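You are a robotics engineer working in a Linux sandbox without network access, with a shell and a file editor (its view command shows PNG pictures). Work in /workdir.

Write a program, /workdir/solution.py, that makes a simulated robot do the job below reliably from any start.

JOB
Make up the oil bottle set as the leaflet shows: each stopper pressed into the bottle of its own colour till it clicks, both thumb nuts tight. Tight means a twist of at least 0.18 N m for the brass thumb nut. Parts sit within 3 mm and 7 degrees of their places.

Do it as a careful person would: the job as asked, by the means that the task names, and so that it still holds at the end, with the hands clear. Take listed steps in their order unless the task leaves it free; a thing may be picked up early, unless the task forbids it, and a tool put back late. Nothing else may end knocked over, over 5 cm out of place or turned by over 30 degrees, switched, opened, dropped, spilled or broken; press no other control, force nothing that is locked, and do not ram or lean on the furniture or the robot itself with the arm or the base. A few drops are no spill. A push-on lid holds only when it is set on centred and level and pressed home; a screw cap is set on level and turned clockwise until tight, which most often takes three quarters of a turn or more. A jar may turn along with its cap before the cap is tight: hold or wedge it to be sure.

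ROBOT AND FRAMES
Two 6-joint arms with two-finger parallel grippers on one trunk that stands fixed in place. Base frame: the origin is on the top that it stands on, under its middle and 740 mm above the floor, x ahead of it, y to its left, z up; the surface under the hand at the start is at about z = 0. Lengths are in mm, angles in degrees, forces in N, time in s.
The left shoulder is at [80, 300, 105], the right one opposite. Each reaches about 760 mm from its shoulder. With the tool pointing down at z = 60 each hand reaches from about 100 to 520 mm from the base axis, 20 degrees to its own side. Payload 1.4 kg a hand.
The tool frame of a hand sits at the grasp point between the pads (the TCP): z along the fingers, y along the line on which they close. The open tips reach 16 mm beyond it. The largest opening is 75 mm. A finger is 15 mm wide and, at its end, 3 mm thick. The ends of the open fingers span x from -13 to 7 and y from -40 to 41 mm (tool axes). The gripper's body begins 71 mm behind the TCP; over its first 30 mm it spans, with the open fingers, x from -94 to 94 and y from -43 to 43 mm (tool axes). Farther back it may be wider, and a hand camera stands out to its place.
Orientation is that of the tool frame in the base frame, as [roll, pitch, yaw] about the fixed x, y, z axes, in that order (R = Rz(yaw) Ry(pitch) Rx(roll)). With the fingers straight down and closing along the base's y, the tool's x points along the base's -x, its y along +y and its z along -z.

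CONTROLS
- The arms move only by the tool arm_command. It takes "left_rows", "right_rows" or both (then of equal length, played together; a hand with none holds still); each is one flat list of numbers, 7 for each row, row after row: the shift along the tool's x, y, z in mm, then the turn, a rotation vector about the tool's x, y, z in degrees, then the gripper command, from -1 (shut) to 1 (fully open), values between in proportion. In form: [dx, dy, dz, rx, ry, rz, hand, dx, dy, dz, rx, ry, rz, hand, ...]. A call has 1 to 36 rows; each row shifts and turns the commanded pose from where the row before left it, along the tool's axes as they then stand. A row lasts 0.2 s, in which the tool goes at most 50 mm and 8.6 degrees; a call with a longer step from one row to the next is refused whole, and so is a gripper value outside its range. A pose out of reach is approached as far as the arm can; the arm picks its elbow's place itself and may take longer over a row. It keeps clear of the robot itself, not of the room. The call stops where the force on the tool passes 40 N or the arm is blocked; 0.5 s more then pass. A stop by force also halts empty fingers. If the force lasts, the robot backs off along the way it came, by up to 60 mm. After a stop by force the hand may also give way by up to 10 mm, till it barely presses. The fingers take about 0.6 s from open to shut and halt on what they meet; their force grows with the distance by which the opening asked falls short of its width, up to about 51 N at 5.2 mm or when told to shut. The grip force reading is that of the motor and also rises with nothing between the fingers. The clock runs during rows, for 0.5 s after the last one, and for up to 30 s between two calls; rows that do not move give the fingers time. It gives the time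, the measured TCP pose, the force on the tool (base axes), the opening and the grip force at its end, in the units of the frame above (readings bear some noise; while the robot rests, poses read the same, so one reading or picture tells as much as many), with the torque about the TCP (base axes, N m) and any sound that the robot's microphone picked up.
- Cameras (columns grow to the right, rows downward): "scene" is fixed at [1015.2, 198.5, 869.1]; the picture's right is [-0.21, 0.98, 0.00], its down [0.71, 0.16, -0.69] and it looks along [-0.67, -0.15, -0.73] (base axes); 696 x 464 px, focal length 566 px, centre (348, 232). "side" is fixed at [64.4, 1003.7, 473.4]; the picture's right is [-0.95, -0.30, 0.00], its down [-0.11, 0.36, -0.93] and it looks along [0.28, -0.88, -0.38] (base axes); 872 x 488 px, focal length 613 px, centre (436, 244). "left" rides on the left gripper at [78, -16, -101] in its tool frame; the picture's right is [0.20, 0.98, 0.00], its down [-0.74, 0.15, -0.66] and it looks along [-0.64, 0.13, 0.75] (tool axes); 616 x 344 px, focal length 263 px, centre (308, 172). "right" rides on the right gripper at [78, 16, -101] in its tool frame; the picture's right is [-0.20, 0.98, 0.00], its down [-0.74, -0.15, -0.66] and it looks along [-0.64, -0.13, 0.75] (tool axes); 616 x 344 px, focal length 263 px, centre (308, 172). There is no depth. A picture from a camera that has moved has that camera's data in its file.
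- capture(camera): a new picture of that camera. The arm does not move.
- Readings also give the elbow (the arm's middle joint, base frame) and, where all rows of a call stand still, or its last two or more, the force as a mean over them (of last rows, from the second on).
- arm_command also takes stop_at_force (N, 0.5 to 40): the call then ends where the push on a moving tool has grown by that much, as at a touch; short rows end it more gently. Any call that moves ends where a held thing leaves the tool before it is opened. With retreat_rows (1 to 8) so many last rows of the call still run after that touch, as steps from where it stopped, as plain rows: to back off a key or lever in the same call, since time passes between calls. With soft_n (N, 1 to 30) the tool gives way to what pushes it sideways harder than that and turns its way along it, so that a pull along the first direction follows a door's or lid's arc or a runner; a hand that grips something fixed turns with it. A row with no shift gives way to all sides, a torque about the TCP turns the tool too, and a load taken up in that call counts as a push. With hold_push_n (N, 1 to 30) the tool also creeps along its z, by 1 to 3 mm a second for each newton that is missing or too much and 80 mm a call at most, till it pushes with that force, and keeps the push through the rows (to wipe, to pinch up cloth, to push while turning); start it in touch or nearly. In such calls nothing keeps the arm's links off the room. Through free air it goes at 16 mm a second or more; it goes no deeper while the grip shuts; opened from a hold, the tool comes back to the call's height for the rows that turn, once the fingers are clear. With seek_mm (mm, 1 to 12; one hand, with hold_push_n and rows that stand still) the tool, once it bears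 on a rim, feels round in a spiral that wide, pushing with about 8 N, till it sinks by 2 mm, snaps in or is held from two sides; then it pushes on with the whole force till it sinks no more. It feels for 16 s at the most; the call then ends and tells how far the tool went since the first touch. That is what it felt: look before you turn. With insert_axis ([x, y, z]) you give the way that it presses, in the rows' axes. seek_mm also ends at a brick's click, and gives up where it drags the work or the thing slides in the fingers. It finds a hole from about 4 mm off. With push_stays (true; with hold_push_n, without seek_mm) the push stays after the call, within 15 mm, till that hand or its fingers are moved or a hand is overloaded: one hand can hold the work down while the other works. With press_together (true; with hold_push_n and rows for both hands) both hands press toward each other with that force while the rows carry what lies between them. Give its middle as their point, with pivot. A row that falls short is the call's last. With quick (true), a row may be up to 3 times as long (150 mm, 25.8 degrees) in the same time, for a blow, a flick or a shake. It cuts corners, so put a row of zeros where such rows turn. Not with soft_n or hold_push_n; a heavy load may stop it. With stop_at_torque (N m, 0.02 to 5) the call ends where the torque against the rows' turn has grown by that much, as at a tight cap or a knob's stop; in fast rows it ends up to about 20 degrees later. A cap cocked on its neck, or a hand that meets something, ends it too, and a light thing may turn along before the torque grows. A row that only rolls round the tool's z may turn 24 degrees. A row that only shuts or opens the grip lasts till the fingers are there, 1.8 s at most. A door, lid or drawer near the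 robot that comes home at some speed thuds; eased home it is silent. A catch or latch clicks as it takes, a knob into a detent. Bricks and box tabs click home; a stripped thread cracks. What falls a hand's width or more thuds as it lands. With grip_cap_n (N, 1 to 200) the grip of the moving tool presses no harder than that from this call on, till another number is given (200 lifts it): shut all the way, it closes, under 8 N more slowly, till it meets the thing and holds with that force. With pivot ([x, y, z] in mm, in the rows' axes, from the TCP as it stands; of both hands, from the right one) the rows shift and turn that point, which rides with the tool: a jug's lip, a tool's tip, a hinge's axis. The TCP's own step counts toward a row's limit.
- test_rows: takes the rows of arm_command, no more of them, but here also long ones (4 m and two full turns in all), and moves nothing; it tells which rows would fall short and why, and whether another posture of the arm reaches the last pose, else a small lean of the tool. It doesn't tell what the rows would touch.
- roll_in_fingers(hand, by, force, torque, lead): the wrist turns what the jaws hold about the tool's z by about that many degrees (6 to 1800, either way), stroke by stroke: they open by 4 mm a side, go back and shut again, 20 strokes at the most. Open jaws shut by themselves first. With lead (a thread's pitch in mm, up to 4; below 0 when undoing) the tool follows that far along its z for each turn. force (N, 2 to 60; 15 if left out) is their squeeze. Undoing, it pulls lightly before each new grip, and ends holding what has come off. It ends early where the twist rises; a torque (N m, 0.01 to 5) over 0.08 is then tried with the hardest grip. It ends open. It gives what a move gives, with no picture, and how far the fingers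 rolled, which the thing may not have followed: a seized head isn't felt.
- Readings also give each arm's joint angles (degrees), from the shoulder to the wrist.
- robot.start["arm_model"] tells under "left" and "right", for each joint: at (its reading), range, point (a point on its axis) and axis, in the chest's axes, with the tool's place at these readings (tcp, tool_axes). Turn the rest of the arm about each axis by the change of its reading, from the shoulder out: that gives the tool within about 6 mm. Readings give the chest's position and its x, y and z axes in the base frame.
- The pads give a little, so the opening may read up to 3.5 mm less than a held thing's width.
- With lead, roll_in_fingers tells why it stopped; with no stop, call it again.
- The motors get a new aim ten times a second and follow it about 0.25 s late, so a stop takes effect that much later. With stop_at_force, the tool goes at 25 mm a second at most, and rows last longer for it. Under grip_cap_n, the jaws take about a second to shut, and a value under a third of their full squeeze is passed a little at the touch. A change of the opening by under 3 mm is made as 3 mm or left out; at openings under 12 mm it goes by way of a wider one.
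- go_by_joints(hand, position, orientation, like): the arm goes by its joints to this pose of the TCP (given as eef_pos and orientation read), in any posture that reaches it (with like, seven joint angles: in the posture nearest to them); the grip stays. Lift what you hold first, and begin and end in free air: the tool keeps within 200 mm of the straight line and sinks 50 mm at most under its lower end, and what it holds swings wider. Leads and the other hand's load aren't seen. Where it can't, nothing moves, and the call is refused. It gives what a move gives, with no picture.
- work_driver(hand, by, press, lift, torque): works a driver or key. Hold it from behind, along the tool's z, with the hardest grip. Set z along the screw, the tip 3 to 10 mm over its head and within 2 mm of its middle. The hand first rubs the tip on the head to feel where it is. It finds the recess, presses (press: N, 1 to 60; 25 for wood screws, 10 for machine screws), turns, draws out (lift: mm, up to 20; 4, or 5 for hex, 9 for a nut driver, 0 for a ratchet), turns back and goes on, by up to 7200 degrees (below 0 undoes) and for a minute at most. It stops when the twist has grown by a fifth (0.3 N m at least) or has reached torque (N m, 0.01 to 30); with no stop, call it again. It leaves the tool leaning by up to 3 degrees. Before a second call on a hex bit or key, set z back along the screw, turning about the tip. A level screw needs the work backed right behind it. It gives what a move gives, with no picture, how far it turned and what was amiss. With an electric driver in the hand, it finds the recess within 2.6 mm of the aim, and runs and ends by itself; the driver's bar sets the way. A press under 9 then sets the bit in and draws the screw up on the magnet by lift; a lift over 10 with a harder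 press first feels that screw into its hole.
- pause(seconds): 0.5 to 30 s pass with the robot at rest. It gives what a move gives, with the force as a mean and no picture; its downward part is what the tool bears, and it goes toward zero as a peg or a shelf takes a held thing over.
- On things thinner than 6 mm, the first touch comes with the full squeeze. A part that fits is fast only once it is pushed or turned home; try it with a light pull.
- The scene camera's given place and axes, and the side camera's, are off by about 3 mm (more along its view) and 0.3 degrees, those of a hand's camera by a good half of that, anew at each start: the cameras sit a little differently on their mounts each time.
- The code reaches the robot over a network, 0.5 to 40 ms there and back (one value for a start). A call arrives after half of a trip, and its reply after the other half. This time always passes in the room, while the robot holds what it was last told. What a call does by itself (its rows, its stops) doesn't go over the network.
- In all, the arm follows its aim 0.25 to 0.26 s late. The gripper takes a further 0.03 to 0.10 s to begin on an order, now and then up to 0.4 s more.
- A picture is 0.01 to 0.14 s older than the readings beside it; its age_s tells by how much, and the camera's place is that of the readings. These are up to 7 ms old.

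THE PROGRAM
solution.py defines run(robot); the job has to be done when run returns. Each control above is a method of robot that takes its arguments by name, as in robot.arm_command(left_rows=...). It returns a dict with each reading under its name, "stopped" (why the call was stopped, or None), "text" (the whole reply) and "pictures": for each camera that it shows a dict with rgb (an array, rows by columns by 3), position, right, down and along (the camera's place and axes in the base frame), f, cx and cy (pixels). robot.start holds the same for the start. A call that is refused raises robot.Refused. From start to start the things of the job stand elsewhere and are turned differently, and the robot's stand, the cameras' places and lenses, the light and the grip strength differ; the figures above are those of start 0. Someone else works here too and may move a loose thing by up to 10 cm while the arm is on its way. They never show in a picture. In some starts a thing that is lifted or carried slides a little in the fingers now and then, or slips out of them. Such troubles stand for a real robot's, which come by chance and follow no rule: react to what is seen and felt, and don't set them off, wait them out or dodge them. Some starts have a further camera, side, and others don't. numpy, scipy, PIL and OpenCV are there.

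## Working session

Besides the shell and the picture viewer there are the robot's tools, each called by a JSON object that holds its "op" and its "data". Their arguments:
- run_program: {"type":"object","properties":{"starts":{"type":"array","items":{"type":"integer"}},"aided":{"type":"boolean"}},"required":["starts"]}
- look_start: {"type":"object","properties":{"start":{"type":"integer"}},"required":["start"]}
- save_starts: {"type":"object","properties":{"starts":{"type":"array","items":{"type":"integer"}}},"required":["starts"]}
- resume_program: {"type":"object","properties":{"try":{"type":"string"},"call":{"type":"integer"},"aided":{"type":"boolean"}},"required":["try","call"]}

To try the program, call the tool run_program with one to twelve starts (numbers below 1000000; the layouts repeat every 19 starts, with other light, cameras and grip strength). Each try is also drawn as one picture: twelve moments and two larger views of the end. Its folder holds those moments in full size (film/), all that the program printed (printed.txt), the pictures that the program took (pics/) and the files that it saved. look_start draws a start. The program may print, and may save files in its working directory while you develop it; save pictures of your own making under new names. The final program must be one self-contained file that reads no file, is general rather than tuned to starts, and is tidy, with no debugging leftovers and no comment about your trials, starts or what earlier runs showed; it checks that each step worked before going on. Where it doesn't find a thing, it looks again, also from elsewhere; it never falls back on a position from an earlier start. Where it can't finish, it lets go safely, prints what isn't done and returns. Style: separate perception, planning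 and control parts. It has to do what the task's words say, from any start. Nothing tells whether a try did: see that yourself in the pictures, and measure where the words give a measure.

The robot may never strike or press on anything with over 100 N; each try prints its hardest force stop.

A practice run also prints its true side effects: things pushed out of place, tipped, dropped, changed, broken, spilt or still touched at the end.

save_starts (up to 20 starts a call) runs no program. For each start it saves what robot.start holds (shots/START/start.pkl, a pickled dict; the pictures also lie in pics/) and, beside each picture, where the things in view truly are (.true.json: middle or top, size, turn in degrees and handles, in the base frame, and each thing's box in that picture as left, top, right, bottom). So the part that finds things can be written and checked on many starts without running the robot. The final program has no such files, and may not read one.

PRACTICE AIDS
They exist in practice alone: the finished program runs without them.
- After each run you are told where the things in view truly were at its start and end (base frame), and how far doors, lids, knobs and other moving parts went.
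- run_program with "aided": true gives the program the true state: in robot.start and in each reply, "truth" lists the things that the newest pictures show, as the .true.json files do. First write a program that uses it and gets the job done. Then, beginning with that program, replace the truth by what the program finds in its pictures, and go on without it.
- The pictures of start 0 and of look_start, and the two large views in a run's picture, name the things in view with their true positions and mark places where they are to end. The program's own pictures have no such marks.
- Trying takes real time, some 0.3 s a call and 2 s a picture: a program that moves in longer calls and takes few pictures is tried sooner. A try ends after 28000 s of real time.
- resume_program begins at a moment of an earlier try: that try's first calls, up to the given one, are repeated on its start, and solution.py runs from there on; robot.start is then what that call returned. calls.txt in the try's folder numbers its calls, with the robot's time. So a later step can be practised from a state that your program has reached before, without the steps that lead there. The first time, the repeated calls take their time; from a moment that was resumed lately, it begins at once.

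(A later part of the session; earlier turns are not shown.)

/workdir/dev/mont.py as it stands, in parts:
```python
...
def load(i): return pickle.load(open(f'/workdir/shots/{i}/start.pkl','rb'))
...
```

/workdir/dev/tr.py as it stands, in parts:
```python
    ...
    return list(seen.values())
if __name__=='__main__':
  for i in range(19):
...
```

```bash
cd /workdir; ls -R runs/002_start0 | head -50; cut -c1-420 runs/002_start0/printed.txt | grep -v "^right_\|^chest" | head -90; cat runs/002_start0/calls.txt
```

```text
runs/002_start0:
calls.txt
film
film.png
pics
printed.txt
solution.py

runs/002_start0/film:
00_0s.png
01_0s.png
02_0s.png
03_4s.png
04_4s.png
05_4s.png
06_4s.png
07_4s.png
08_4s.png
09_4s.png
10_4s.png
11_4s.png

runs/002_start0/pics:
000_left.json
000_left.png
000_right.json
000_right.png
000_scene.json
000_scene.png
000_side.json
000_side.png
003_left.json
003_left.png
007_left.json
007_left.png
008_scene.json
008_scene.png
/workdir/runs/002_start0 ['.link', 'solution.py', 'printed.txt', 'pics'] 3.13.15 (main, Aug  5 2026, 12:25:43) [GCC 15.3.0] 2
['Refused', 'start']
['stopped', 'text', 'clock', 'left_eef_pos', 'left_orientation', 'left_force', 'left_wrist_torque', 'left_opening', 'left_grip_force', 'left_joint angles', 'left_elbow', 'right_eef_pos', 'right_orientation', 'right_force', 'right_wrist_torque', 'right_opening', 'right_grip_force', 'right_joint angles', 'right_elbow', 'chest position', 'chest axes', 'truth', 'pictures', 'arm_model']
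[{'name': 'oak caddy', 'centre': [474.0, -5.0, 105.0], 'size': [188.0, 136.0, 209.0], 'yaw': -173.0, 'tilt': 0, 'foot_top_z': [0.0, 209.0]}, {'name': 'pale divider', 'centre': [293.0, 317.0, 34.0], 'size': [123.0, 6.0, 56.0], 'yaw': -105.0, 'tilt': 0, 'foot_top_z': [6.0, 62.0]}, {'name': 'dark divider', 'centre': [340.0, 305.0, 34.0], 'size': [123.0, 4.0, 56.0], 'yaw': -105.0, 'tilt': 0, 'foot_top_z': [6.0, 62.0]}, {
0.4875524044036865 clock: 1.1
left_eef_pos: [395.9, 296.4, 147.4]
left_orientation: [-179.8, -1.1, -179.9]
left_force: [1.0, 0.0, 0.4]
left_wrist_torque: [-0.01, 0.04, 0.03]
left_opening: 75.0
left_grip_force: 0.0
left_joint angles: [0.4, 26.2, 0.0, 67.4, 87.6, 89.8, 0.5]
left_elbow: [196.2, 299.1, 342.0]
left joints allow a turn about the tool's z of: [120.0, -120.0]
0.5880386829376221 clock: 1.8
left_eef_pos: [395.9, 295.9, 147.3]
left_orientation: [-179.8, -1.1, 180.0]
left_force: [-0.7, -0.3, -0.1]
left_wrist_torque: [-0.01, 0.0, -0.01]
left_opening: 75.0
left_grip_force: 0.1
left_joint angles: [0.5, 26.2, 0.0, 67.4, 87.6, 89.8, 0.5]
left_elbow: [196.2, 299.1, 342.0]
left hand out of reach, approached as far as the arm can: row 1 (row 1: joint 4 at its end (1 is at the shoulder); short by 20.0 mm and 0.0 degrees)
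left joints allow a turn about the tool's z of: [120.0, -120.0]
right joints allow a turn about the tool's z of: [120.0, -120.0]
0.409837007522583 taken ['left'] ['stopped', 'text', 'taken', 'truth', 'pictures']
0.09581613540649414 left hand would fall short: row 1, 2, 3 (row 1: joint 4 at its end (1 is at the shoulder); short by 49.0 mm and 0.0 degrees; no clear posture reaches the last pose from here; it does with the tool turned by [0.0, -30.0, 0.0] degrees about the base axes) ['stopped', 'text', 'left hand would fall short', 'truth', 'pictures']
0.3997647762298584 clock: 2.9
left_eef_pos: [395.9, 295.9, 147.3]
left_orientation: [-179.8, -1.1, 180.0]
left_force: [-1.0, 0.4, -0.7]
left_mean force: [-0.85, -0.04, -0.28]
left_wrist_torque: [0.0, -0.04, -0.02]
left_opening: 75.0
left_grip_force: 0.2
left_joint angles: [0.5, 26.2, 0.0, 67.4, 87.6, 89.8, 0.5]
left_elbow: [196.2, 299.1, 342.0]
0.505997896194458 clock: 4.0
left_eef_pos: [399.4, 299.1, 253.5]
left_orientation: [-179.8, 40.8, 180.0]
left_force: [1.0, 0.2, 1.9]
left_wrist_torque: [-0.04, -0.05, 0.05]
left_opening: 75.0
left_grip_force: 0.0
left_joint angles: [0.1, -8.0, 0.0, 88.9, 58.3, 89.8, 0.0]
left_elbow: [42.9, 299.9, 366.1]
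[{'name': 'oak caddy', 'centre': [474.0, -5.0, 105.0], 'size': [188.0, 136.0, 209.0], 'yaw': -173.0, 'tilt': 0, 'foot_top_z': [0.0, 209.0]}, {'name': 'pale divider', 'centre': [293.0, 317.0, 34.0], 'size': [123.0, 6.0, 56.0], 'yaw': -105.0, 'tilt': 0, 'foot_top_z': [6.0, 62.0]}, {'name': 'dark divider', 'centre': [340.0, 305.0, 34.0], 'size': [123.0, 4.0, 56.0], 'yaw': -105.0, 'tilt': 0, 'foot_top_z': [6.0, 62.0]}, {
1 1.1 s arm_command
2 1.8 s arm_command
3 1.8 s capture
4 1.8 s test_rows
5 2.9 s pause
6 4.0 s go_by_joints
7 4.0 s capture
8 4.0 s capture
```

```bash
cd /workdir; cat > dev/base0.py <<'E'
import numpy as np, pickle, cv2
from scipy.spatial.transform import Rotation as Ro
np.set_printoptions(precision=2,suppress=True,linewidth=170)
D=np.radians
def rv(v): return Ro.from_rotvec(v).as_matrix()
def Rx(a): return rv([a,0,0])
def Ry(a): return rv([0,a,0])
def Rz(a): return rv([0,0,a])
def pose(R,p):
    T=np.eye(4);T[:3,:3]=R;T[:3,3]=p;return T
inv=np.linalg.inv
SIDE={'left':1,'right':-1}
AX=np.array([[0,0,1],[0,1,0],[0,1,0],[0,1,0],[1,0,0],[0,0,1.]])
PT=np.array([[60,0,0],[80,0,105],[80,0,369.05],[325,0,429],[325,0,355],[325,0,355.]])
T0=pose(np.diag([-1.,1,-1]),[281,0,188.7])
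LO=D([-148,-88,-88,-178,-88,-118]);HI=D([148,118,85,-2,88,118])
def q_of(h,r):
    s=SIDE[h]; return D([-s*r[0],r[1],r[3]-90,r[4]-90,s*(r[5]-90),s*r[6]])
def r_of(h,q):
    s=SIDE[h];q=np.degrees(q); return [-s*q[0],q[1],0,q[2]+90,q[3]+90,s*q[4]+90,s*q[5]]
def chain(h,q):
    T=pose(np.eye(3),[0,300*SIDE[h],0]);out=[]
    for j in range(6):
        R=rv(AX[j]*q[j]);T=T@pose(R,PT[j]-R@PT[j]);out.append(T)
    return out
def fk(h,q): return chain(h,q)[-1]@T0
def ik(h,T):
    R=T[:3,:3];W=T[:3,3]+R@np.array([-44,0,-166.3])-[60,300*SIDE[h],0]
    q1=np.arctan2(W[1],W[0]);M=Rz(-q1)@R@T0[:3,:3].T
    # M=Ry(s)Rx(q5)Rz(q6)
    q5=np.arcsin(-M[1,2]);s=np.arctan2(M[0,2],M[2,2]);q6=np.arctan2(M[1,0],M[1,1])
    x=np.hypot(W[0],W[1])+74*np.sin(s)-20;z=W[2]+74*np.cos(s)-105
    a=264.05;b=np.hypot(245,59.95);d=np.hypot(x,z)
    c=(d*d-a*a-b*b)/(2*a*b)
    if abs(c)>1: return None
    e=np.arccos(c);q2=np.arctan2(x,z)-np.arctan2(b*np.sin(e),a+b*np.cos(e));q3=e-np.arctan2(245,59.95)
    q=np.array([q1,q2,q3,s-q2-q3,q5,q6])
    return q if np.all(q>LO) and np.all(q<HI) else None
def tool(r,h): return pose(Ro.from_euler('xyz',r[h+'_orientation'],degrees=True).as_matrix(),r[h+'_eef_pos'])
def camT(p): return pose(np.array([p['right'],p['down'],p['along']]).T,p['position'])
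def look(h,C,target,dist,az,el,roll=0):
    """tool pose whose camera looks at target along azimuth az, depression el"""
    al=np.array([np.cos(D(el))*np.cos(D(az)),np.cos(D(el))*np.sin(D(az)),-np.sin(D(el))])
    rt=np.array([-np.sin(D(az)),np.cos(D(az)),0]);dn=np.cross(al,rt)
    R=np.array([rt,dn,al]).T@Rz(D(roll))
    return pose(R@Rx(D(-12)),np.array(target)-dist*al)@inv(C)
class Rec:
    def __init__(s,robot):
        s.r=robot;s.last=robot.start;s.log=[];s.grip={'left':1,'right':1}
        s.C={h:inv(tool(robot.start,h))@camT(robot.start['pictures'][h]) for h in SIDE} if 'left' in robot.start['pictures'] else None
    def goto(s,h,T):
        s.last=s.r.go_by_joints(hand=h,position=list(map(float,T[:3,3])),orientation=list(map(float,Ro.from_matrix(T[:3,:3]).as_euler('xyz',degrees=True))));return s.last
    def snap(s,cam,tag=''):
        r=s.r.capture(camera=cam)
        s.log.append(dict(cam=cam,tag=tag,pic=r['pictures'][cam],truth=r.get('truth'),read={k:v for k,v in s.last.items() if k not in('pictures','truth')}))
        return r['pictures'][cam]
    def save(s): pickle.dump(s.log,open('log.pkl','wb'))
E
cat > solution.py <<'E'
import sys; sys.path.insert(0,'/workdir/dev')
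from base0 import *
def run(robot):
    R=Rec(robot)
    print(R.C)
    for h in SIDE:
        q=q_of(h,robot.start[h+'_joint angles']); print(fk(h,q)[:3,3],robot.start[h+'_eef_pos'],np.degrees(ik(h,tool(robot.start,h))-q))
    # command-tracking probe
    for rows in ([0,0,0,0,0,0,1],[0,0,0,0,0,0,1],[0,0,-1,0,0,0,1],[0,0,-1,0,0,0,1],[0,0,-1,0,0,0,1],[0,0,-1,0,0,0,1],[0,0,1,0,0,0,1],[0,0,1,0,0,0,1],[0,0,1,0,0,0,1],[0,0,1,0,0,0,1],[0,1,0,0,0,0,1],[0,1,0,0,0,0,1],[0,1,0,0,0,0,1],[0,1,0,0,0,0,1],[0,-1,0,0,0,0,1],[0,-1,0,0,0,0,1],[0,-1,0,0,0,0,1],[0,-1,0,0,0,0,1],[1,0,0,0,0,0,1],[1,0,0,0,0,0,1],[1,0,0,0,0,0,1],[1,0,0,0,0,0,1]):
        r=robot.arm_command(left_rows=rows); print(rows[:3],r['left_eef_pos'],r['left_orientation'],r['left_force'])
    for h in SIDE:
        R.goto(h,fk(h,D([0,-20,-10,-20,0,0])))
    def view(h,t,dist,az,el,tag):
        best=None
        for roll in sorted(range(-180,180,15),key=abs):
            T=look(h,R.C[h],t,dist,az,el,roll);q=ik(h,T)
            if q is not None and T[2,3]>(t[2]+45): best=T;break
        if best is None: print('no',tag);return
        try:
            R.goto(h,best);print(tag,roll,best[:3,3],R.last[h+'_eef_pos'],R.last['stopped']);R.snap(h,tag)
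            R.goto(h,fk(h,np.array([q[0],*D([-20,-10,-20,0,0])])))
        except robot.Refused as e: print(tag,e)
    view('left',[660,330,150],260,10,25,'leaf')
    view('left',[310,310,50],220,-10,45,'div')
    view('left',[460,260,40],220,-10,50,'handle')
    view('left',[427,482,14],190,20,50,'stopper')
    view('left',[275,477,8],190,30,55,'nut')
    view('left',[474,-5,150],270,-60,35,'caddy')
    R.goto('left',fk('left',D([30,-20,-10,-20,0,0])))
    view('right',[474,-5,150],270,50,35,'caddy')
    view('right',[240,-205,120],200,20,35,'bottle')
    view('right',[253,73,6],190,70,50,'collar')
    R.save()
E
```

```text
(no output)
```

{"op": "run_program", "data": {"starts": [0]}}

```text
start 0: the program ran to its end; ended at 42 s after 52 calls; force stops 0; side effects: none; picture: runs/003_start0/film.png
truly, at the start (base frame, mm): oak caddy middle [474.0, -5.0, 105.0], turned -173.0 degrees; pale divider middle [293.0, 317.0, 34.0], turned -105.0 degrees; dark divider middle [340.0, 305.0, 34.0], turned -105.0 degrees; oak handle middle [502.0, 249.0, 29.0], turned -91.0 degrees; green oil bottle middle [240.0, -205.0, 64.0], turned -124.0 degrees; cork drip collar middle [387.0, 126.0, 6.0], turned -111.0 degrees; black oil bottle middle [447.0, -152.0, 64.0], turned -54.0 degrees; cork drip collar middle [159.0, 40.0, 6.0], turned 124.0 degrees; white oil bottle middle [549.0, -287.0, 64.0], turned -80.0 degrees; cork drip collar middle [386.0, -281.0, 6.0], turned -167.0 degrees; blue oil bottle middle [431.0, -367.0, 64.0], turned -115.0 degrees; cork drip collar middle [253.0, 73.0, 6.0], turned -116.0 degrees; brass thumb nut middle [157.0, 183.0, 8.0], turned 25.0 degrees; brass thumb nut middle [275.0, 477.0, 8.0], turned -100.0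 degrees; green stopper middle [427.0, 482.0, 14.0], turned -87.0 degrees; black stopper middle [452.0, 338.0, 13.0], turned 179.0 degrees
truly, at the end (base frame, mm): oak caddy middle [474.0, -5.0, 105.0], turned -173.0 degrees; pale divider middle [293.0, 317.0, 34.0], turned -105.0 degrees; dark divider middle [340.0, 305.0, 34.0], turned -105.0 degrees; oak handle middle [502.0, 249.0, 29.0], turned -91.0 degrees; green oil bottle middle [240.0, -205.0, 64.0], turned -124.0 degrees; cork drip collar middle [387.0, 126.0, 6.0], turned -111.0 degrees; black oil bottle middle [447.0, -152.0, 64.0], turned -54.0 degrees; cork drip collar middle [159.0, 40.0, 6.0], turned 124.0 degrees; white oil bottle middle [549.0, -287.0, 64.0], turned -80.0 degrees; cork drip collar middle [386.0, -281.0, 6.0], turned -167.0 degrees; blue oil bottle middle [431.0, -367.0, 64.0], turned -115.0 degrees; cork drip collar middle [253.0, 73.0, 6.0], turned -116.0 degrees; brass thumb nut middle [157.0, 183.0, 8.0], turned 25.0 degrees; brass thumb nut middle [275.0, 477.0, 8.0], turned -100.0 degrees; green stopper middle [427.0, 482.0, 14.0], turned -87.0 degrees; black stopper middle [452.0, 338.0, 13.0], turned 179.0 degrees
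 ,    1.  ]]), 'right': array([[  -0.2 ,   -0.74,   -0.64,   78.17],
       [   0.98,   -0.15,   -0.13,   16.09],
       [  -0.  ,   -0.66,    0.75, -101.51],
       [   0.  ,    0.  ,    0.  ,    1.  ]])}
[396.86 297.27 106.09] [396.6, 297.0, 106.3] [-0.05 -0.06  0.04  0.02 -0.01 -0.05]
[ 398.49 -297.26  116.93] [398.6, -296.9, 116.7] [ 0.05  0.02  0.02 -0.04  0.02 -0.05]
[0, 0, 0] [396.5, 296.8, 106.3] [-179.8, -1.5, -179.9] [0.0, -0.7, 0.0]
[0, 0, 0] [396.5, 296.8, 106.3] [-179.8, -1.5, -179.9] [0.6, -0.1, -0.3]
[0, 0, -1] [396.2, 296.8, 106.4] [-179.8, -1.6, -179.9] [-0.4, -0.2, -1.8]
[0, 0, -1] [395.8, 297.0, 106.6] [-179.8, -1.7, -179.8] [-0.6, -0.8, -0.6]
[0, 0, -1] [396.1, 297.3, 107.7] [-179.8, -1.6, -179.8] [1.1, 0.3, 0.4]
[0, 0, -1] [396.2, 297.5, 109.1] [-179.8, -1.6, -179.8] [-1.6, -0.5, -1.0]
[0, 0, 1] [396.5, 296.9, 108.7] [-179.8, -1.6, -179.9] [-1.9, 0.4, -0.7]
[0, 0, 1] [396.6, 297.4, 108.8] [-179.8, -1.5, -179.8] [0.4, 0.5, 0.2]
[0, 0, 1] [396.8, 297.2, 108.6] [-179.8, -1.5, -179.8] [-0.8, -0.7, 0.5]
[0, 0, 1] [397.1, 297.7, 107.4] [-179.8, -1.4, -179.8] [-2.4, -0.9, -0.3]
[0, 1, 0] [397.2, 297.4, 107.4] [-179.8, -1.4, -179.8] [0.8, -0.7, -0.1]
[0, 1, 0] [397.5, 298.1, 107.5] [-179.8, -1.4, -179.8] [1.5, -0.5, 0.7]
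[0, 1, 0] [397.2, 299.3, 107.3] [-179.8, -1.4, -179.7] [0.3, 1.0, -0.4]
[0, 1, 0] [396.8, 300.4, 107.2] [-179.8, -1.5, -179.7] [-2.5, -1.0, -0.4]
[0, -1, 0] [396.9, 299.9, 107.3] [-179.8, -1.4, -179.8] [0.7, 0.2, 0.0]
[0, -1, 0] [396.4, 298.9, 106.8] [-179.8, -1.5, -179.9] [0.5, 0.4, 0.1]
[0, -1, 0] [396.3, 298.8, 106.8] [-179.8, -1.6, -179.9] [-0.1, -0.2, 0.5]
[0, -1, 0] [396.3, 298.2, 106.4] [-179.8, -1.6, 180.0] [-2.3, 0.8, -2.0]
[1, 0, 0] [396.5, 298.2, 106.5] [-179.8, -1.6, 180.0] [0.4, -0.1, 0.5]
[1, 0, 0] [395.0, 297.8, 105.5] [-179.8, -1.8, -180.0] [1.1, 0.7, -0.1]
[1, 0, 0] [394.3, 297.9, 105.6] [-179.8, -1.8, -180.0] [4.5, -0.2, 0.9]
[1, 0, 0] [392.6, 297.8, 105.5] [-179.8, -1.9, -180.0] [1.7, -0.3, 1.1]
leaf 0 [550.12 310.55 225.38] [550.0, 310.8, 217.5] None
div 0 [259.97 318.74 130.71] [260.3, 318.5, 132.6] None
handle 0 [417.09 267.49 124.83] [417.7, 268.1, 119.9] None
stopper 0 [404.21 473.63  75.85] [404.6, 475.7, 73.8] None
nut 0 [258.76 467.54  71.73] [259.8, 468.2, 71.6] None
caddy 15 [416.49  83.52 248.74] [416.5, 84.3, 251.0] None
caddy 0 [406.53 -85.36 248.64] [408.0, -84.3, 240.9] None
bottle 0 [ 195.27 -221.25  178.49] [194.9, -220.8, 179.6] None
collar 0 [244.63  50.08  67.16] [244.5, 51.3, 62.4] None
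```

```bash
cd /workdir; cat > dev/m.py <<'E'
import sys,pickle,numpy as np,cv2
from PIL import Image
def mont(ims,out,cols=2,scale=1.0):
    ims=[cv2.resize(x,None,fx=scale,fy=scale,interpolation=cv2.INTER_CUBIC if scale>1 else cv2.INTER_AREA) if scale!=1 else x for x in ims]
    h=max(x.shape[0] for x in ims);w=max(x.shape[1] for x in ims);rows=-(-len(ims)//cols)
    M=np.zeros((rows*h,cols*w,3),np.uint8)
    for j,x in enumerate(ims): M[(j//cols)*h:(j//cols)*h+x.shape[0],(j%cols)*w:(j%cols)*w+x.shape[1]]=x
    Image.fromarray(M).save(out,quality=90)
if __name__=='__main__':
    L=pickle.load(open(sys.argv[1],'rb'));idx=eval(sys.argv[2]);ims=[]
    for i in idx:
        im=L[i]['pic']['rgb'].copy();cv2.putText(im,f"{i} {L[i]['tag']}",(4,14),0,0.45,(255,255,0),1);ims.append(im)
    mont(ims,'/workdir/v/a.jpg',int(sys.argv[3]),float(sys.argv[4]))
E
python3 dev/m.py runs/003_start0/log.pkl "range(1,9)" 2 1.25; cp v/a.jpg v/b.jpg;  python3 dev/m.py runs/003_start0/log.pkl "[0]" 1 2
```

```text
(no output)
```

View /workdir/v/b.jpg

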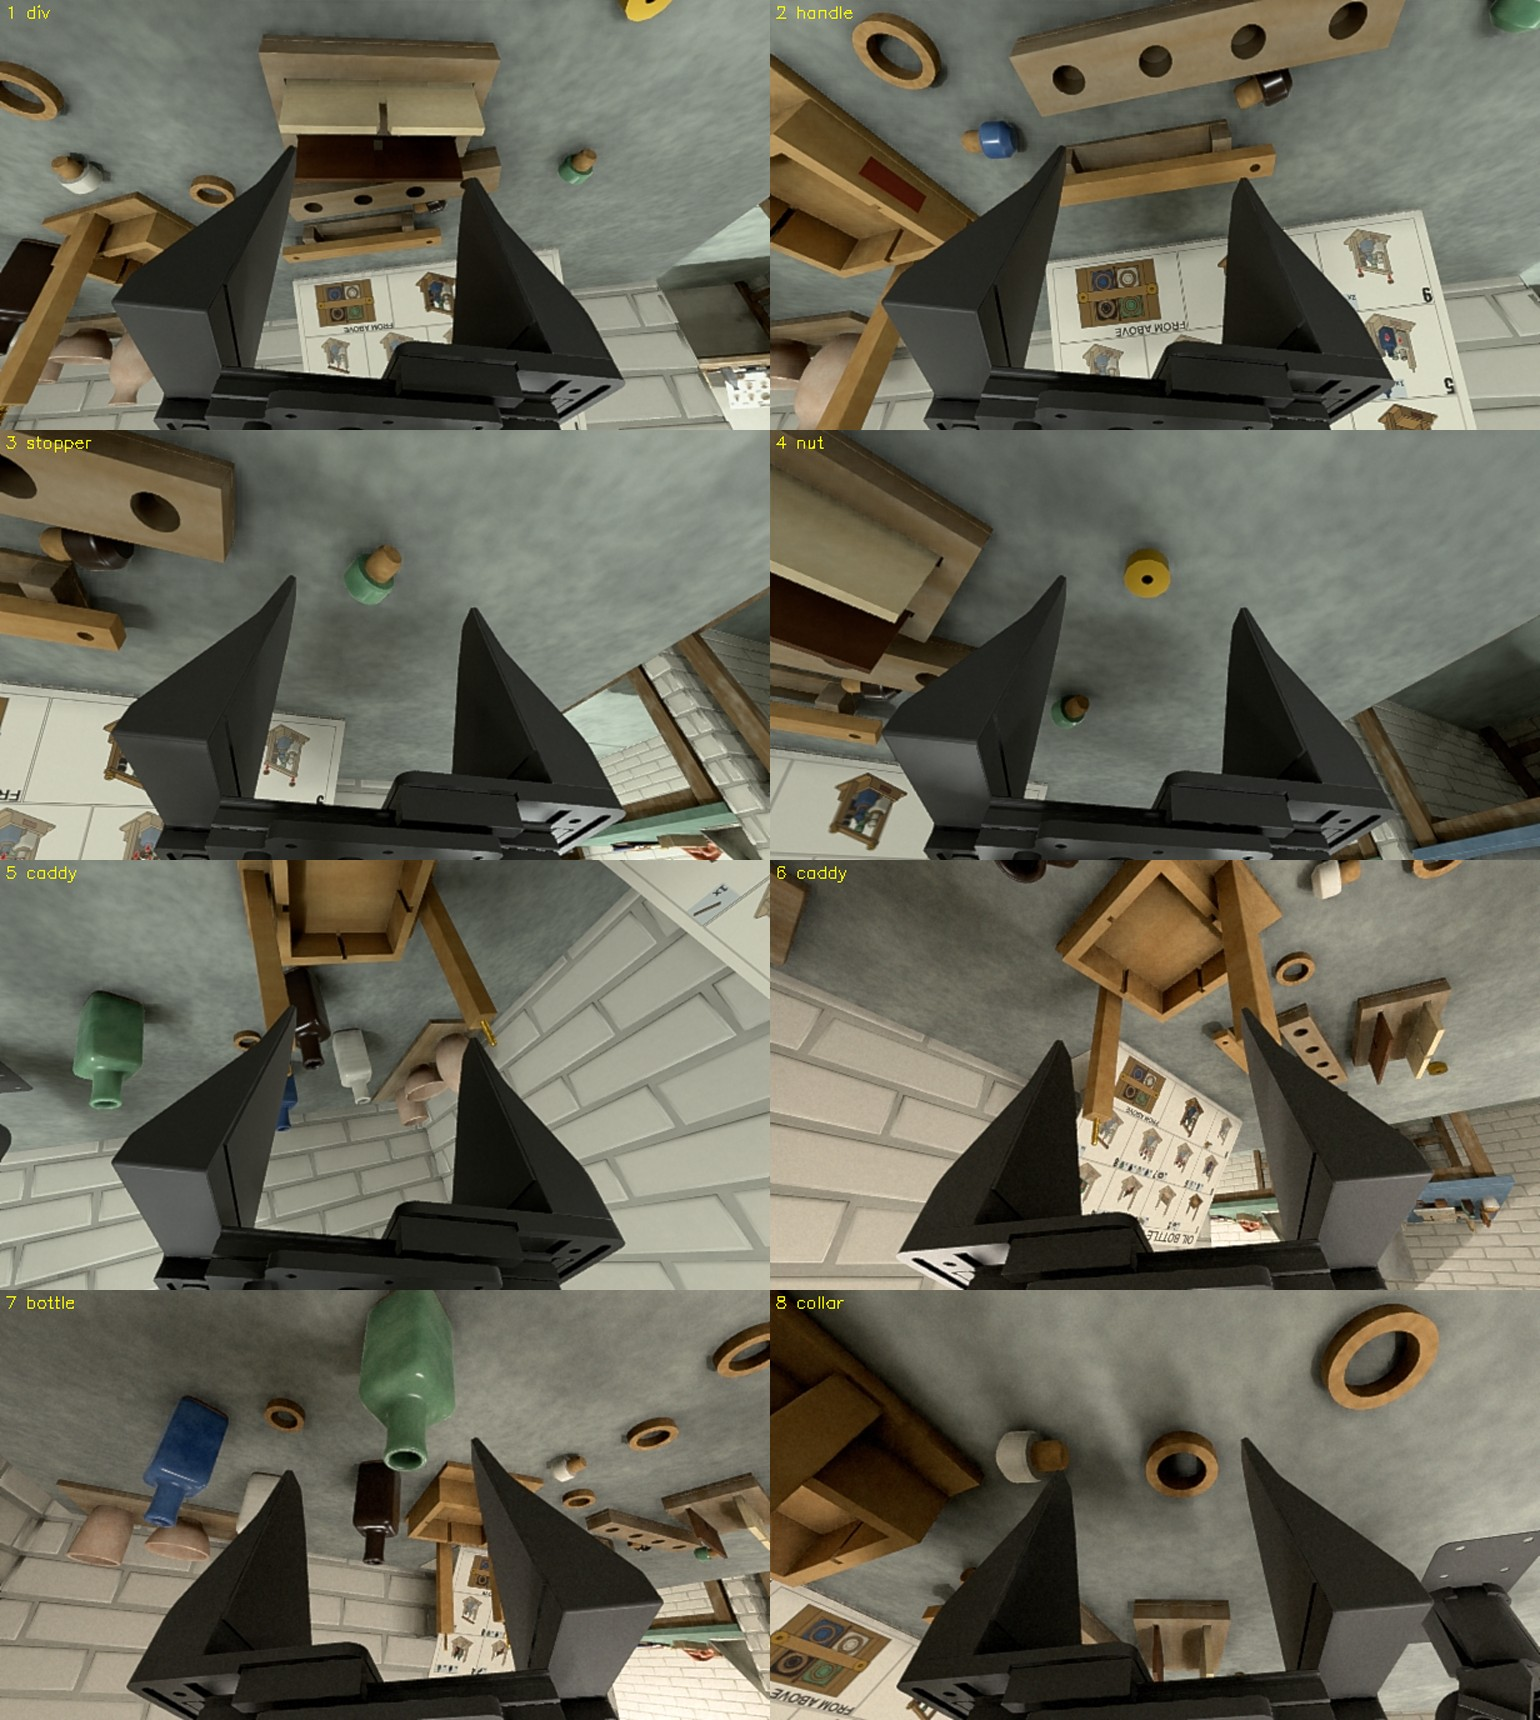

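View /workdir/v/a.jpg

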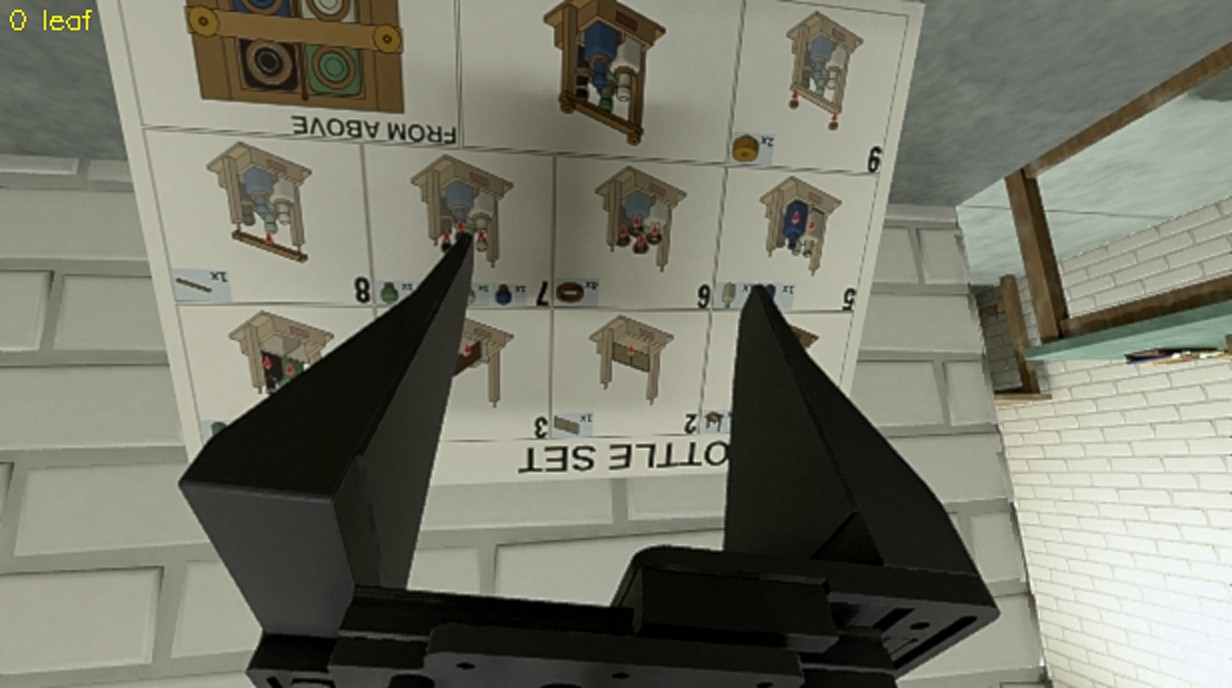

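```bash
cd /workdir; cat > solution.py <<'E'
import sys; sys.path.insert(0,'/workdir/dev')
from base0 import *
def run(robot):
    R=Rec(robot)
    for h in SIDE:
        R.goto(h,fk(h,D([0,-20,-10,-20,0,0])))
    R.goto('left',fk('left',D([60,-20,-10,-20,0,0])))
    S=camT(robot.start['pictures']['side'])
    def show(v,tag,grips=(1,)):
        v=np.array(v,float);v/=np.linalg.norm(v)   # viewing direction in tool axes
        for dist in (400,450,500,600):
            best=None
            for a in range(0,360,10):
                R0=Ro.align_vectors([S[:3,2]],[v])[0].as_matrix()
                Rt=rv(S[:3,2]*D(a))@R0
                c=S[:3,3]+S[:3,2]*dist
                T=pose(Rt,c-Rt@np.array([-20,0,-90]));q=ik('left',T)
                if q is not None and T[2,3]>130:
                    m=min((q-LO).min(),(HI-q).min())
                    if best is None or m>best[0]: best=(m,T)
            if best and best[0]>D(4): break
        if not best: print('no',tag);return
        try:
            R.goto('left',best[1])
            for g in grips:
                R.last=robot.arm_command(left_rows=[0,0,0,0,0,0,g]*2);R.snap('side',tag+str(g));R.snap('left',tag+str(g))
            print(tag,dist,R.last['left_opening'])
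        except robot.Refused as e: print(tag,e)
    show([0,0,-1],'end',(1,-1))
    show([0,1,0],'+y',(1,-1))
    show([0,-1,0],'-y',(1,))
    show([1,0,0],'+x',(1,-1))
    show([-1,0,0],'-x',(1,-1))
    show([1,1,0],'xy',(1,-1))
    show([1,-1,0],'x-y',(1,-1))
    show([-1,1,0],'-xy',(1,-1))
    show([-1,-1,0],'-x-y',(1,-1))
    show([1,0,-1],'x-z',(1,-1))
    show([-1,0,-1],'-x-z',(1,-1))
    show([0,1,-1],'y-z',(1,-1))
    show([0,-1,-1],'-y-z',(1,-1))
    R.save()
E
```

```text
(no output)
```

{"op": "run_program", "data": {"starts": [0]}}

```text
start 0: the program ran to its end; ended at 34 s after 59 calls; force stops 0; side effects: none; picture: runs/004_start0/film.png
truly, at the start (base frame, mm): oak caddy middle [474.0, -5.0, 105.0], turned -173.0 degrees; pale divider middle [293.0, 317.0, 34.0], turned -105.0 degrees; dark divider middle [340.0, 305.0, 34.0], turned -105.0 degrees; oak handle middle [502.0, 249.0, 29.0], turned -91.0 degrees; green oil bottle middle [240.0, -205.0, 64.0], turned -124.0 degrees; cork drip collar middle [387.0, 126.0, 6.0], turned -111.0 degrees; black oil bottle middle [447.0, -152.0, 64.0], turned -54.0 degrees; cork drip collar middle [159.0, 40.0, 6.0], turned 124.0 degrees; white oil bottle middle [549.0, -287.0, 64.0], turned -80.0 degrees; cork drip collar middle [386.0, -281.0, 6.0], turned -167.0 degrees; blue oil bottle middle [431.0, -367.0, 64.0], turned -115.0 degrees; cork drip collar middle [253.0, 73.0, 6.0], turned -116.0 degrees; brass thumb nut middle [157.0, 183.0, 8.0], turned 25.0 degrees; brass thumb nut middle [275.0, 477.0, 8.0], turned -100.0 degrees; green stopper middle [427.0, 482.0, 14.0], turned -87.0 degrees; black stopper middle [452.0, 338.0, 13.0], turned 179.0 degrees
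truly, at the end (base frame, mm): oak caddy middle [474.0, -5.0, 105.0], turned -173.0 degrees; pale divider middle [293.0, 317.0, 34.0], turned -105.0 degrees; dark divider middle [340.0, 305.0, 34.0], turned -105.0 degrees; oak handle middle [502.0, 249.0, 29.0], turned -91.0 degrees; green oil bottle middle [240.0, -205.0, 64.0], turned -124.0 degrees; cork drip collar middle [387.0, 126.0, 6.0], turned -111.0 degrees; black oil bottle middle [447.0, -152.0, 64.0], turned -54.0 degrees; cork drip collar middle [159.0, 40.0, 6.0], turned 124.0 degrees; white oil bottle middle [549.0, -287.0, 64.0], turned -80.0 degrees; cork drip collar middle [386.0, -281.0, 6.0], turned -167.0 degrees; blue oil bottle middle [431.0, -367.0, 64.0], turned -115.0 degrees; cork drip collar middle [253.0, 73.0, 6.0], turned -116.0 degrees; brass thumb nut middle [157.0, 183.0, 8.0], turned 25.0 degrees; brass thumb nut middle [275.0, 477.0, 8.0], turned -100.0 degrees; green stopper middle [427.0, 482.0, 14.0], turned -87.0 degrees; black stopper middle [452.0, 338.0, 13.0], turned 179.0 degrees
end it found no way there; nothing moved
no +y
-y 400 75.0
+x 400 0.0
-x it found no way there; nothing moved
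xy 400 0.0
x-y 400 0.0
no -xy
-x-y 400 0.0
x-z 400 0.0
-x-z it found no way there; nothing moved
y-z 400 0.0
-y-z 400 0.0
```

```bash
cd /workdir; cat > dev/g1.py <<'E'
import sys; sys.path.insert(0,'/workdir/dev')
from base0 import *
from m import mont
L=pickle.load(open('runs/004_start0/log.pkl','rb'))
ims=[]
for e in L:
    if e['cam']!='side' or e['tag'].endswith('-1') and e['tag'][:2] not in('+x','x-'): continue
    p=e['pic'];T=inv(camT(p))@tool(e['read'],'left')
    def pr(X):
        X=np.array(X,float)@T[:3,:3].T+T[:3,3];return X[...,:2]/X[...,2:]*p['f']+[p['cx'],p['cy']]
    im=p['rgb'].copy();im=(255*(im/255.)**0.6).astype(np.uint8)
    for k,c in enumerate([(255,0,0),(0,255,0),(0,0,255)]):
        a=pr([0,0,0]);b=pr(np.eye(3)[k]*50);cv2.line(im,tuple(a.astype(int)),tuple(b.astype(int)),c,1)
    cv2.circle(im,tuple(pr([78,-16,-101]).astype(int)),3,(255,255,0),-1)
    im=im[44:444,236:636].copy();cv2.putText(im,e['tag'],(4,14),0,0.45,(255,255,0),1);ims.append(im)
print(len(ims));mont(ims,'v/a.jpg',4,1.0)
E
python3 dev/g1.py
```

```text
11
```

View /workdir/v/a.jpg

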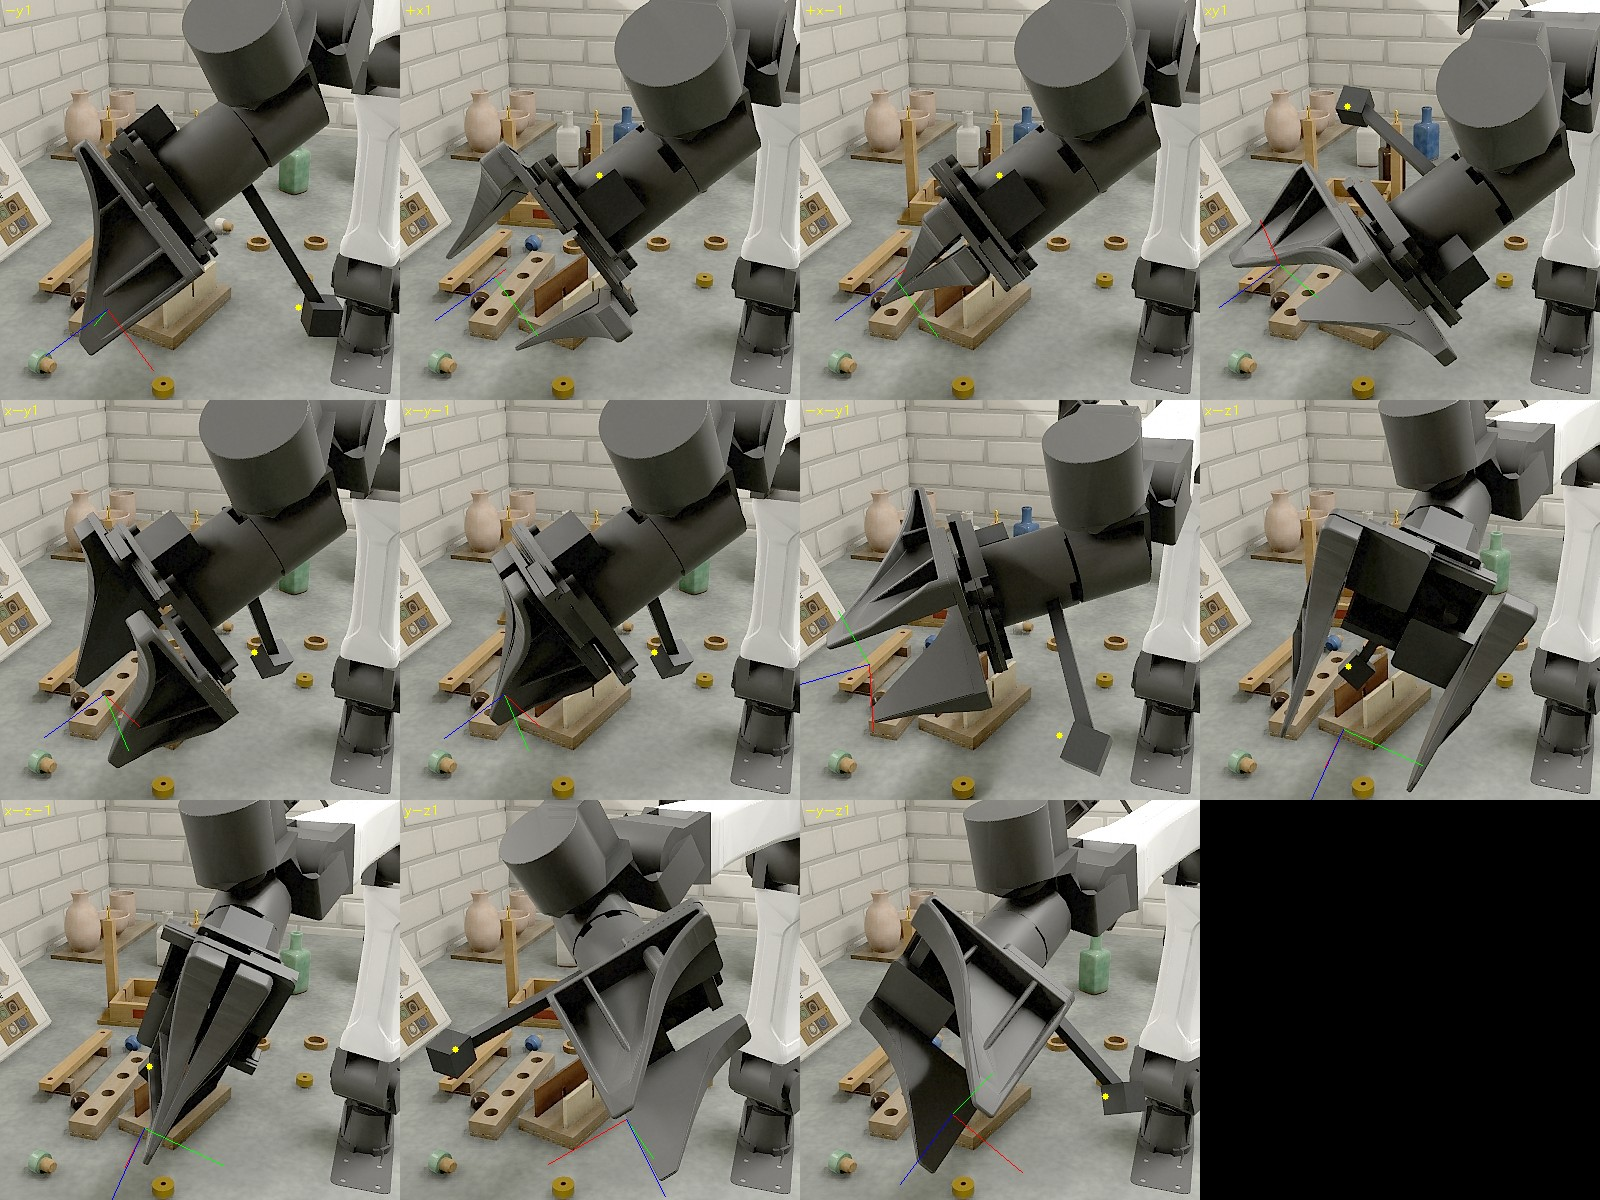

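```bash
cd /workdir; cat > dev/g2.py <<'E'
import sys; sys.path.insert(0,'/workdir/dev')
from base0 import *
from m import mont
L=pickle.load(open('runs/004_start0/log.pkl','rb'))
E={e['tag']:e for e in L if e['cam']=='side'}
def rect(tag,ax,fix,val,rng,S=3):
    e=E[tag];p=e['pic'];T=inv(camT(p))@tool(e['read'],'left')
    u=np.arange(rng[0],rng[1],1/S);z=np.arange(-230,35,1/S);U,Z=np.meshgrid(u,z)
    X=np.zeros(U.shape+(3,));X[...,ax]=U;X[...,2]=Z;X[...,fix]=val
    X=X@T[:3,:3].T+T[:3,3];uv=(X[...,:2]/X[...,2:]*p['f']+[p['cx']-.5,p['cy']-.5]).astype(np.float32)
    im=cv2.remap((255*(p['rgb']/255.)**0.5).astype(np.uint8),uv[...,0],uv[...,1],cv2.INTER_CUBIC)
    for a in range(-200,200,20):
        x=int((a-rng[0])*S);cv2.line(im,(x,0),(x,2000),(255,255,0) if a else (255,0,0),1) if a%40==0 else None;cv2.putText(im,str(a),(x+1,10),0,0.35,(255,0,0))
    for a in range(-220,40,20):
        y=int((a+230)*S);cv2.line(im,(0,y),(2000,y),(255,255,0) if a else (255,0,0),1) if a%40==0 else None;cv2.putText(im,str(a),(1,y),0,0.35,(255,0,0))
    return im
a=np.hstack([rect('-y1',0,1,40,(-120,20)),rect('-y1',0,1,0,(-150,115))]);b=np.hstack([rect('+x1',1,0,-44,(-80,80)),rect('+x-1',1,0,-44,(-80,80))])
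from PIL import Image
Image.fromarray(np.hstack([a,b])).resize((1740,636)).save('v/a.jpg',quality=90)
E
python3 dev/g2.py
```

```text
(no output)
```

View /workdir/v/a.jpg

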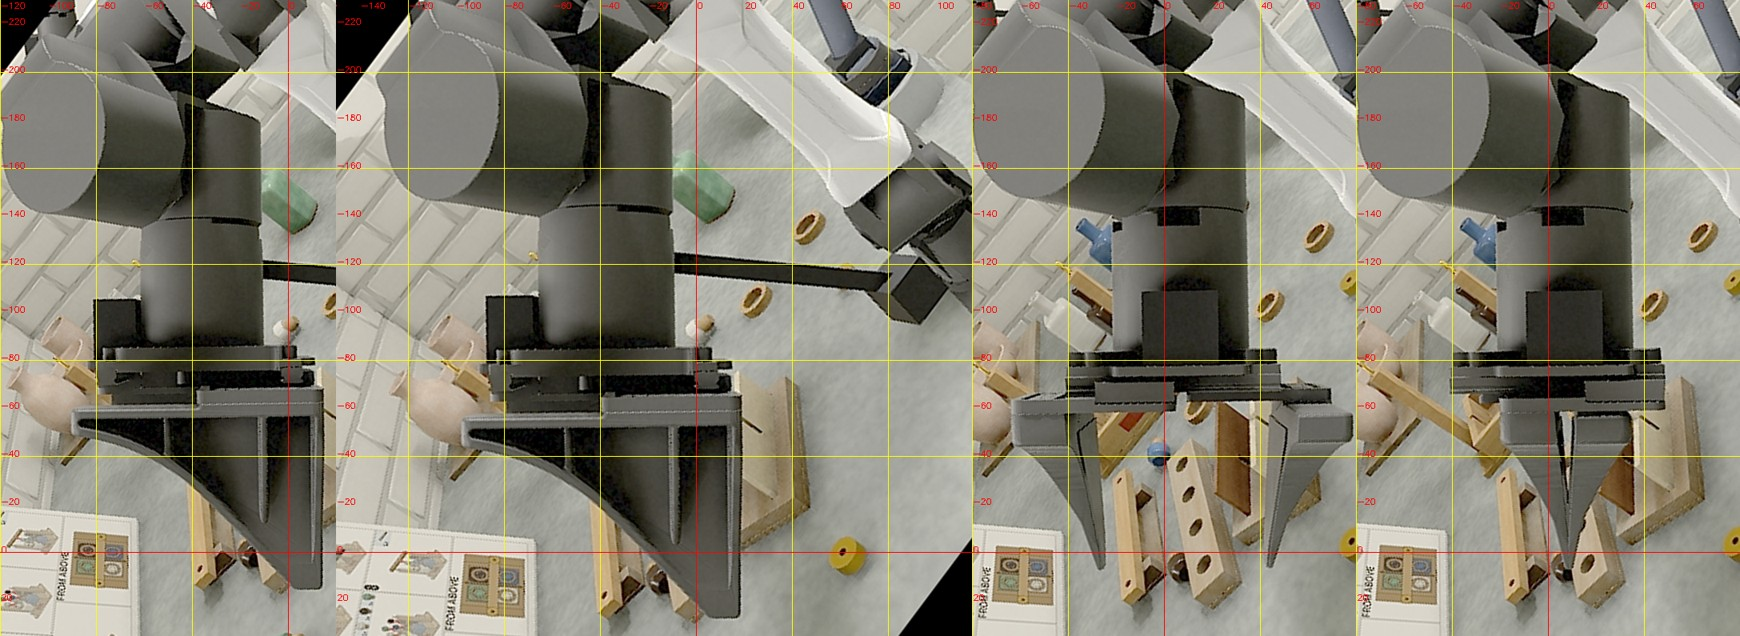

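```bash
cd /workdir; cat >> dev/base0.py <<'E'
HANDPTS=np.array([[7,40,16],[7,-40,16],[-96,62,-50],[-96,-62,-50],[7,62,-60],[7,-62,-60],[100,0,-111],[87,25,-97],[87,-25,-97],[40,0,-112],[-44,0,-166]],float)
def clear_of(T,truth,m=25):
    P=HANDPTS@T[:3,:3].T+T[:3,3]
    if P[:,2].min()<90: return False
    if (P[:,0]-0.5*P[:,2]).max()>500 or np.abs(P[:,1]).max()>620: return False
    if (np.hypot(P[:,0],P[:,1])<120).any() or P[:,0].min()<100: return False
    for t in truth:
        r=np.hypot(*t['size'][:2])/2+45;d=np.hypot(*(P[:,:2]-t['centre'][:2]).T)
        if ((d<r)&(P[:,2]<t['foot_top_z'][1]+m)).any(): return False
    return True
E
cat > solution.py <<'E'
import sys; sys.path.insert(0,'/workdir/dev')
from base0 import *
def run(robot):
    R=Rec(robot);rng=np.random.default_rng(int(abs(robot.start['left_eef_pos'][2]*10)))
    truth=robot.start['truth'];cad=np.array(truth[0]['centre'])
    park=lambda h:fk(h,D([20*SIDE[h],-25,-10,-20,0,0]))
    for h in SIDE: R.goto(h,park(h))
    R.snap('scene');R.snap('side')
    for h in SIDE:
        for g in (1,.6,.2,-.2,-.6,-1,1):
            R.last=robot.arm_command(**{h+'_rows':[0,0,0,0,0,0,g]*2});R.snap(h,'grip')
        n=0
        while n<36:
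            T=look(h,R.C[h],cad+rng.normal(0,20,3)+[0,0,-50],rng.uniform(230,460),rng.uniform(-180,180),rng.uniform(25,85),rng.uniform(-180,180) if n%2 else rng.uniform(-30,30))
            q=ik(h,T)
            if q is None or min((q-LO).min(),(HI-q).min())<D(4) or not clear_of(T,truth): continue
            q0=q_of(h,R.last[h+'_joint angles'])
            if not all(clear_of(fk(h,q0+(q-q0)*u),truth) for u in np.linspace(0.05,1,12)): continue
            try: R.goto(h,T)
            except robot.Refused as e: print(e);continue
            R.snap(h,'view');R.log[-1]['cmd']=T;n+=1
            if n%4==0: R.snap('side','arm')
        R.goto(h,park(h))
    R.save()
E
```

```text
(no output)
```

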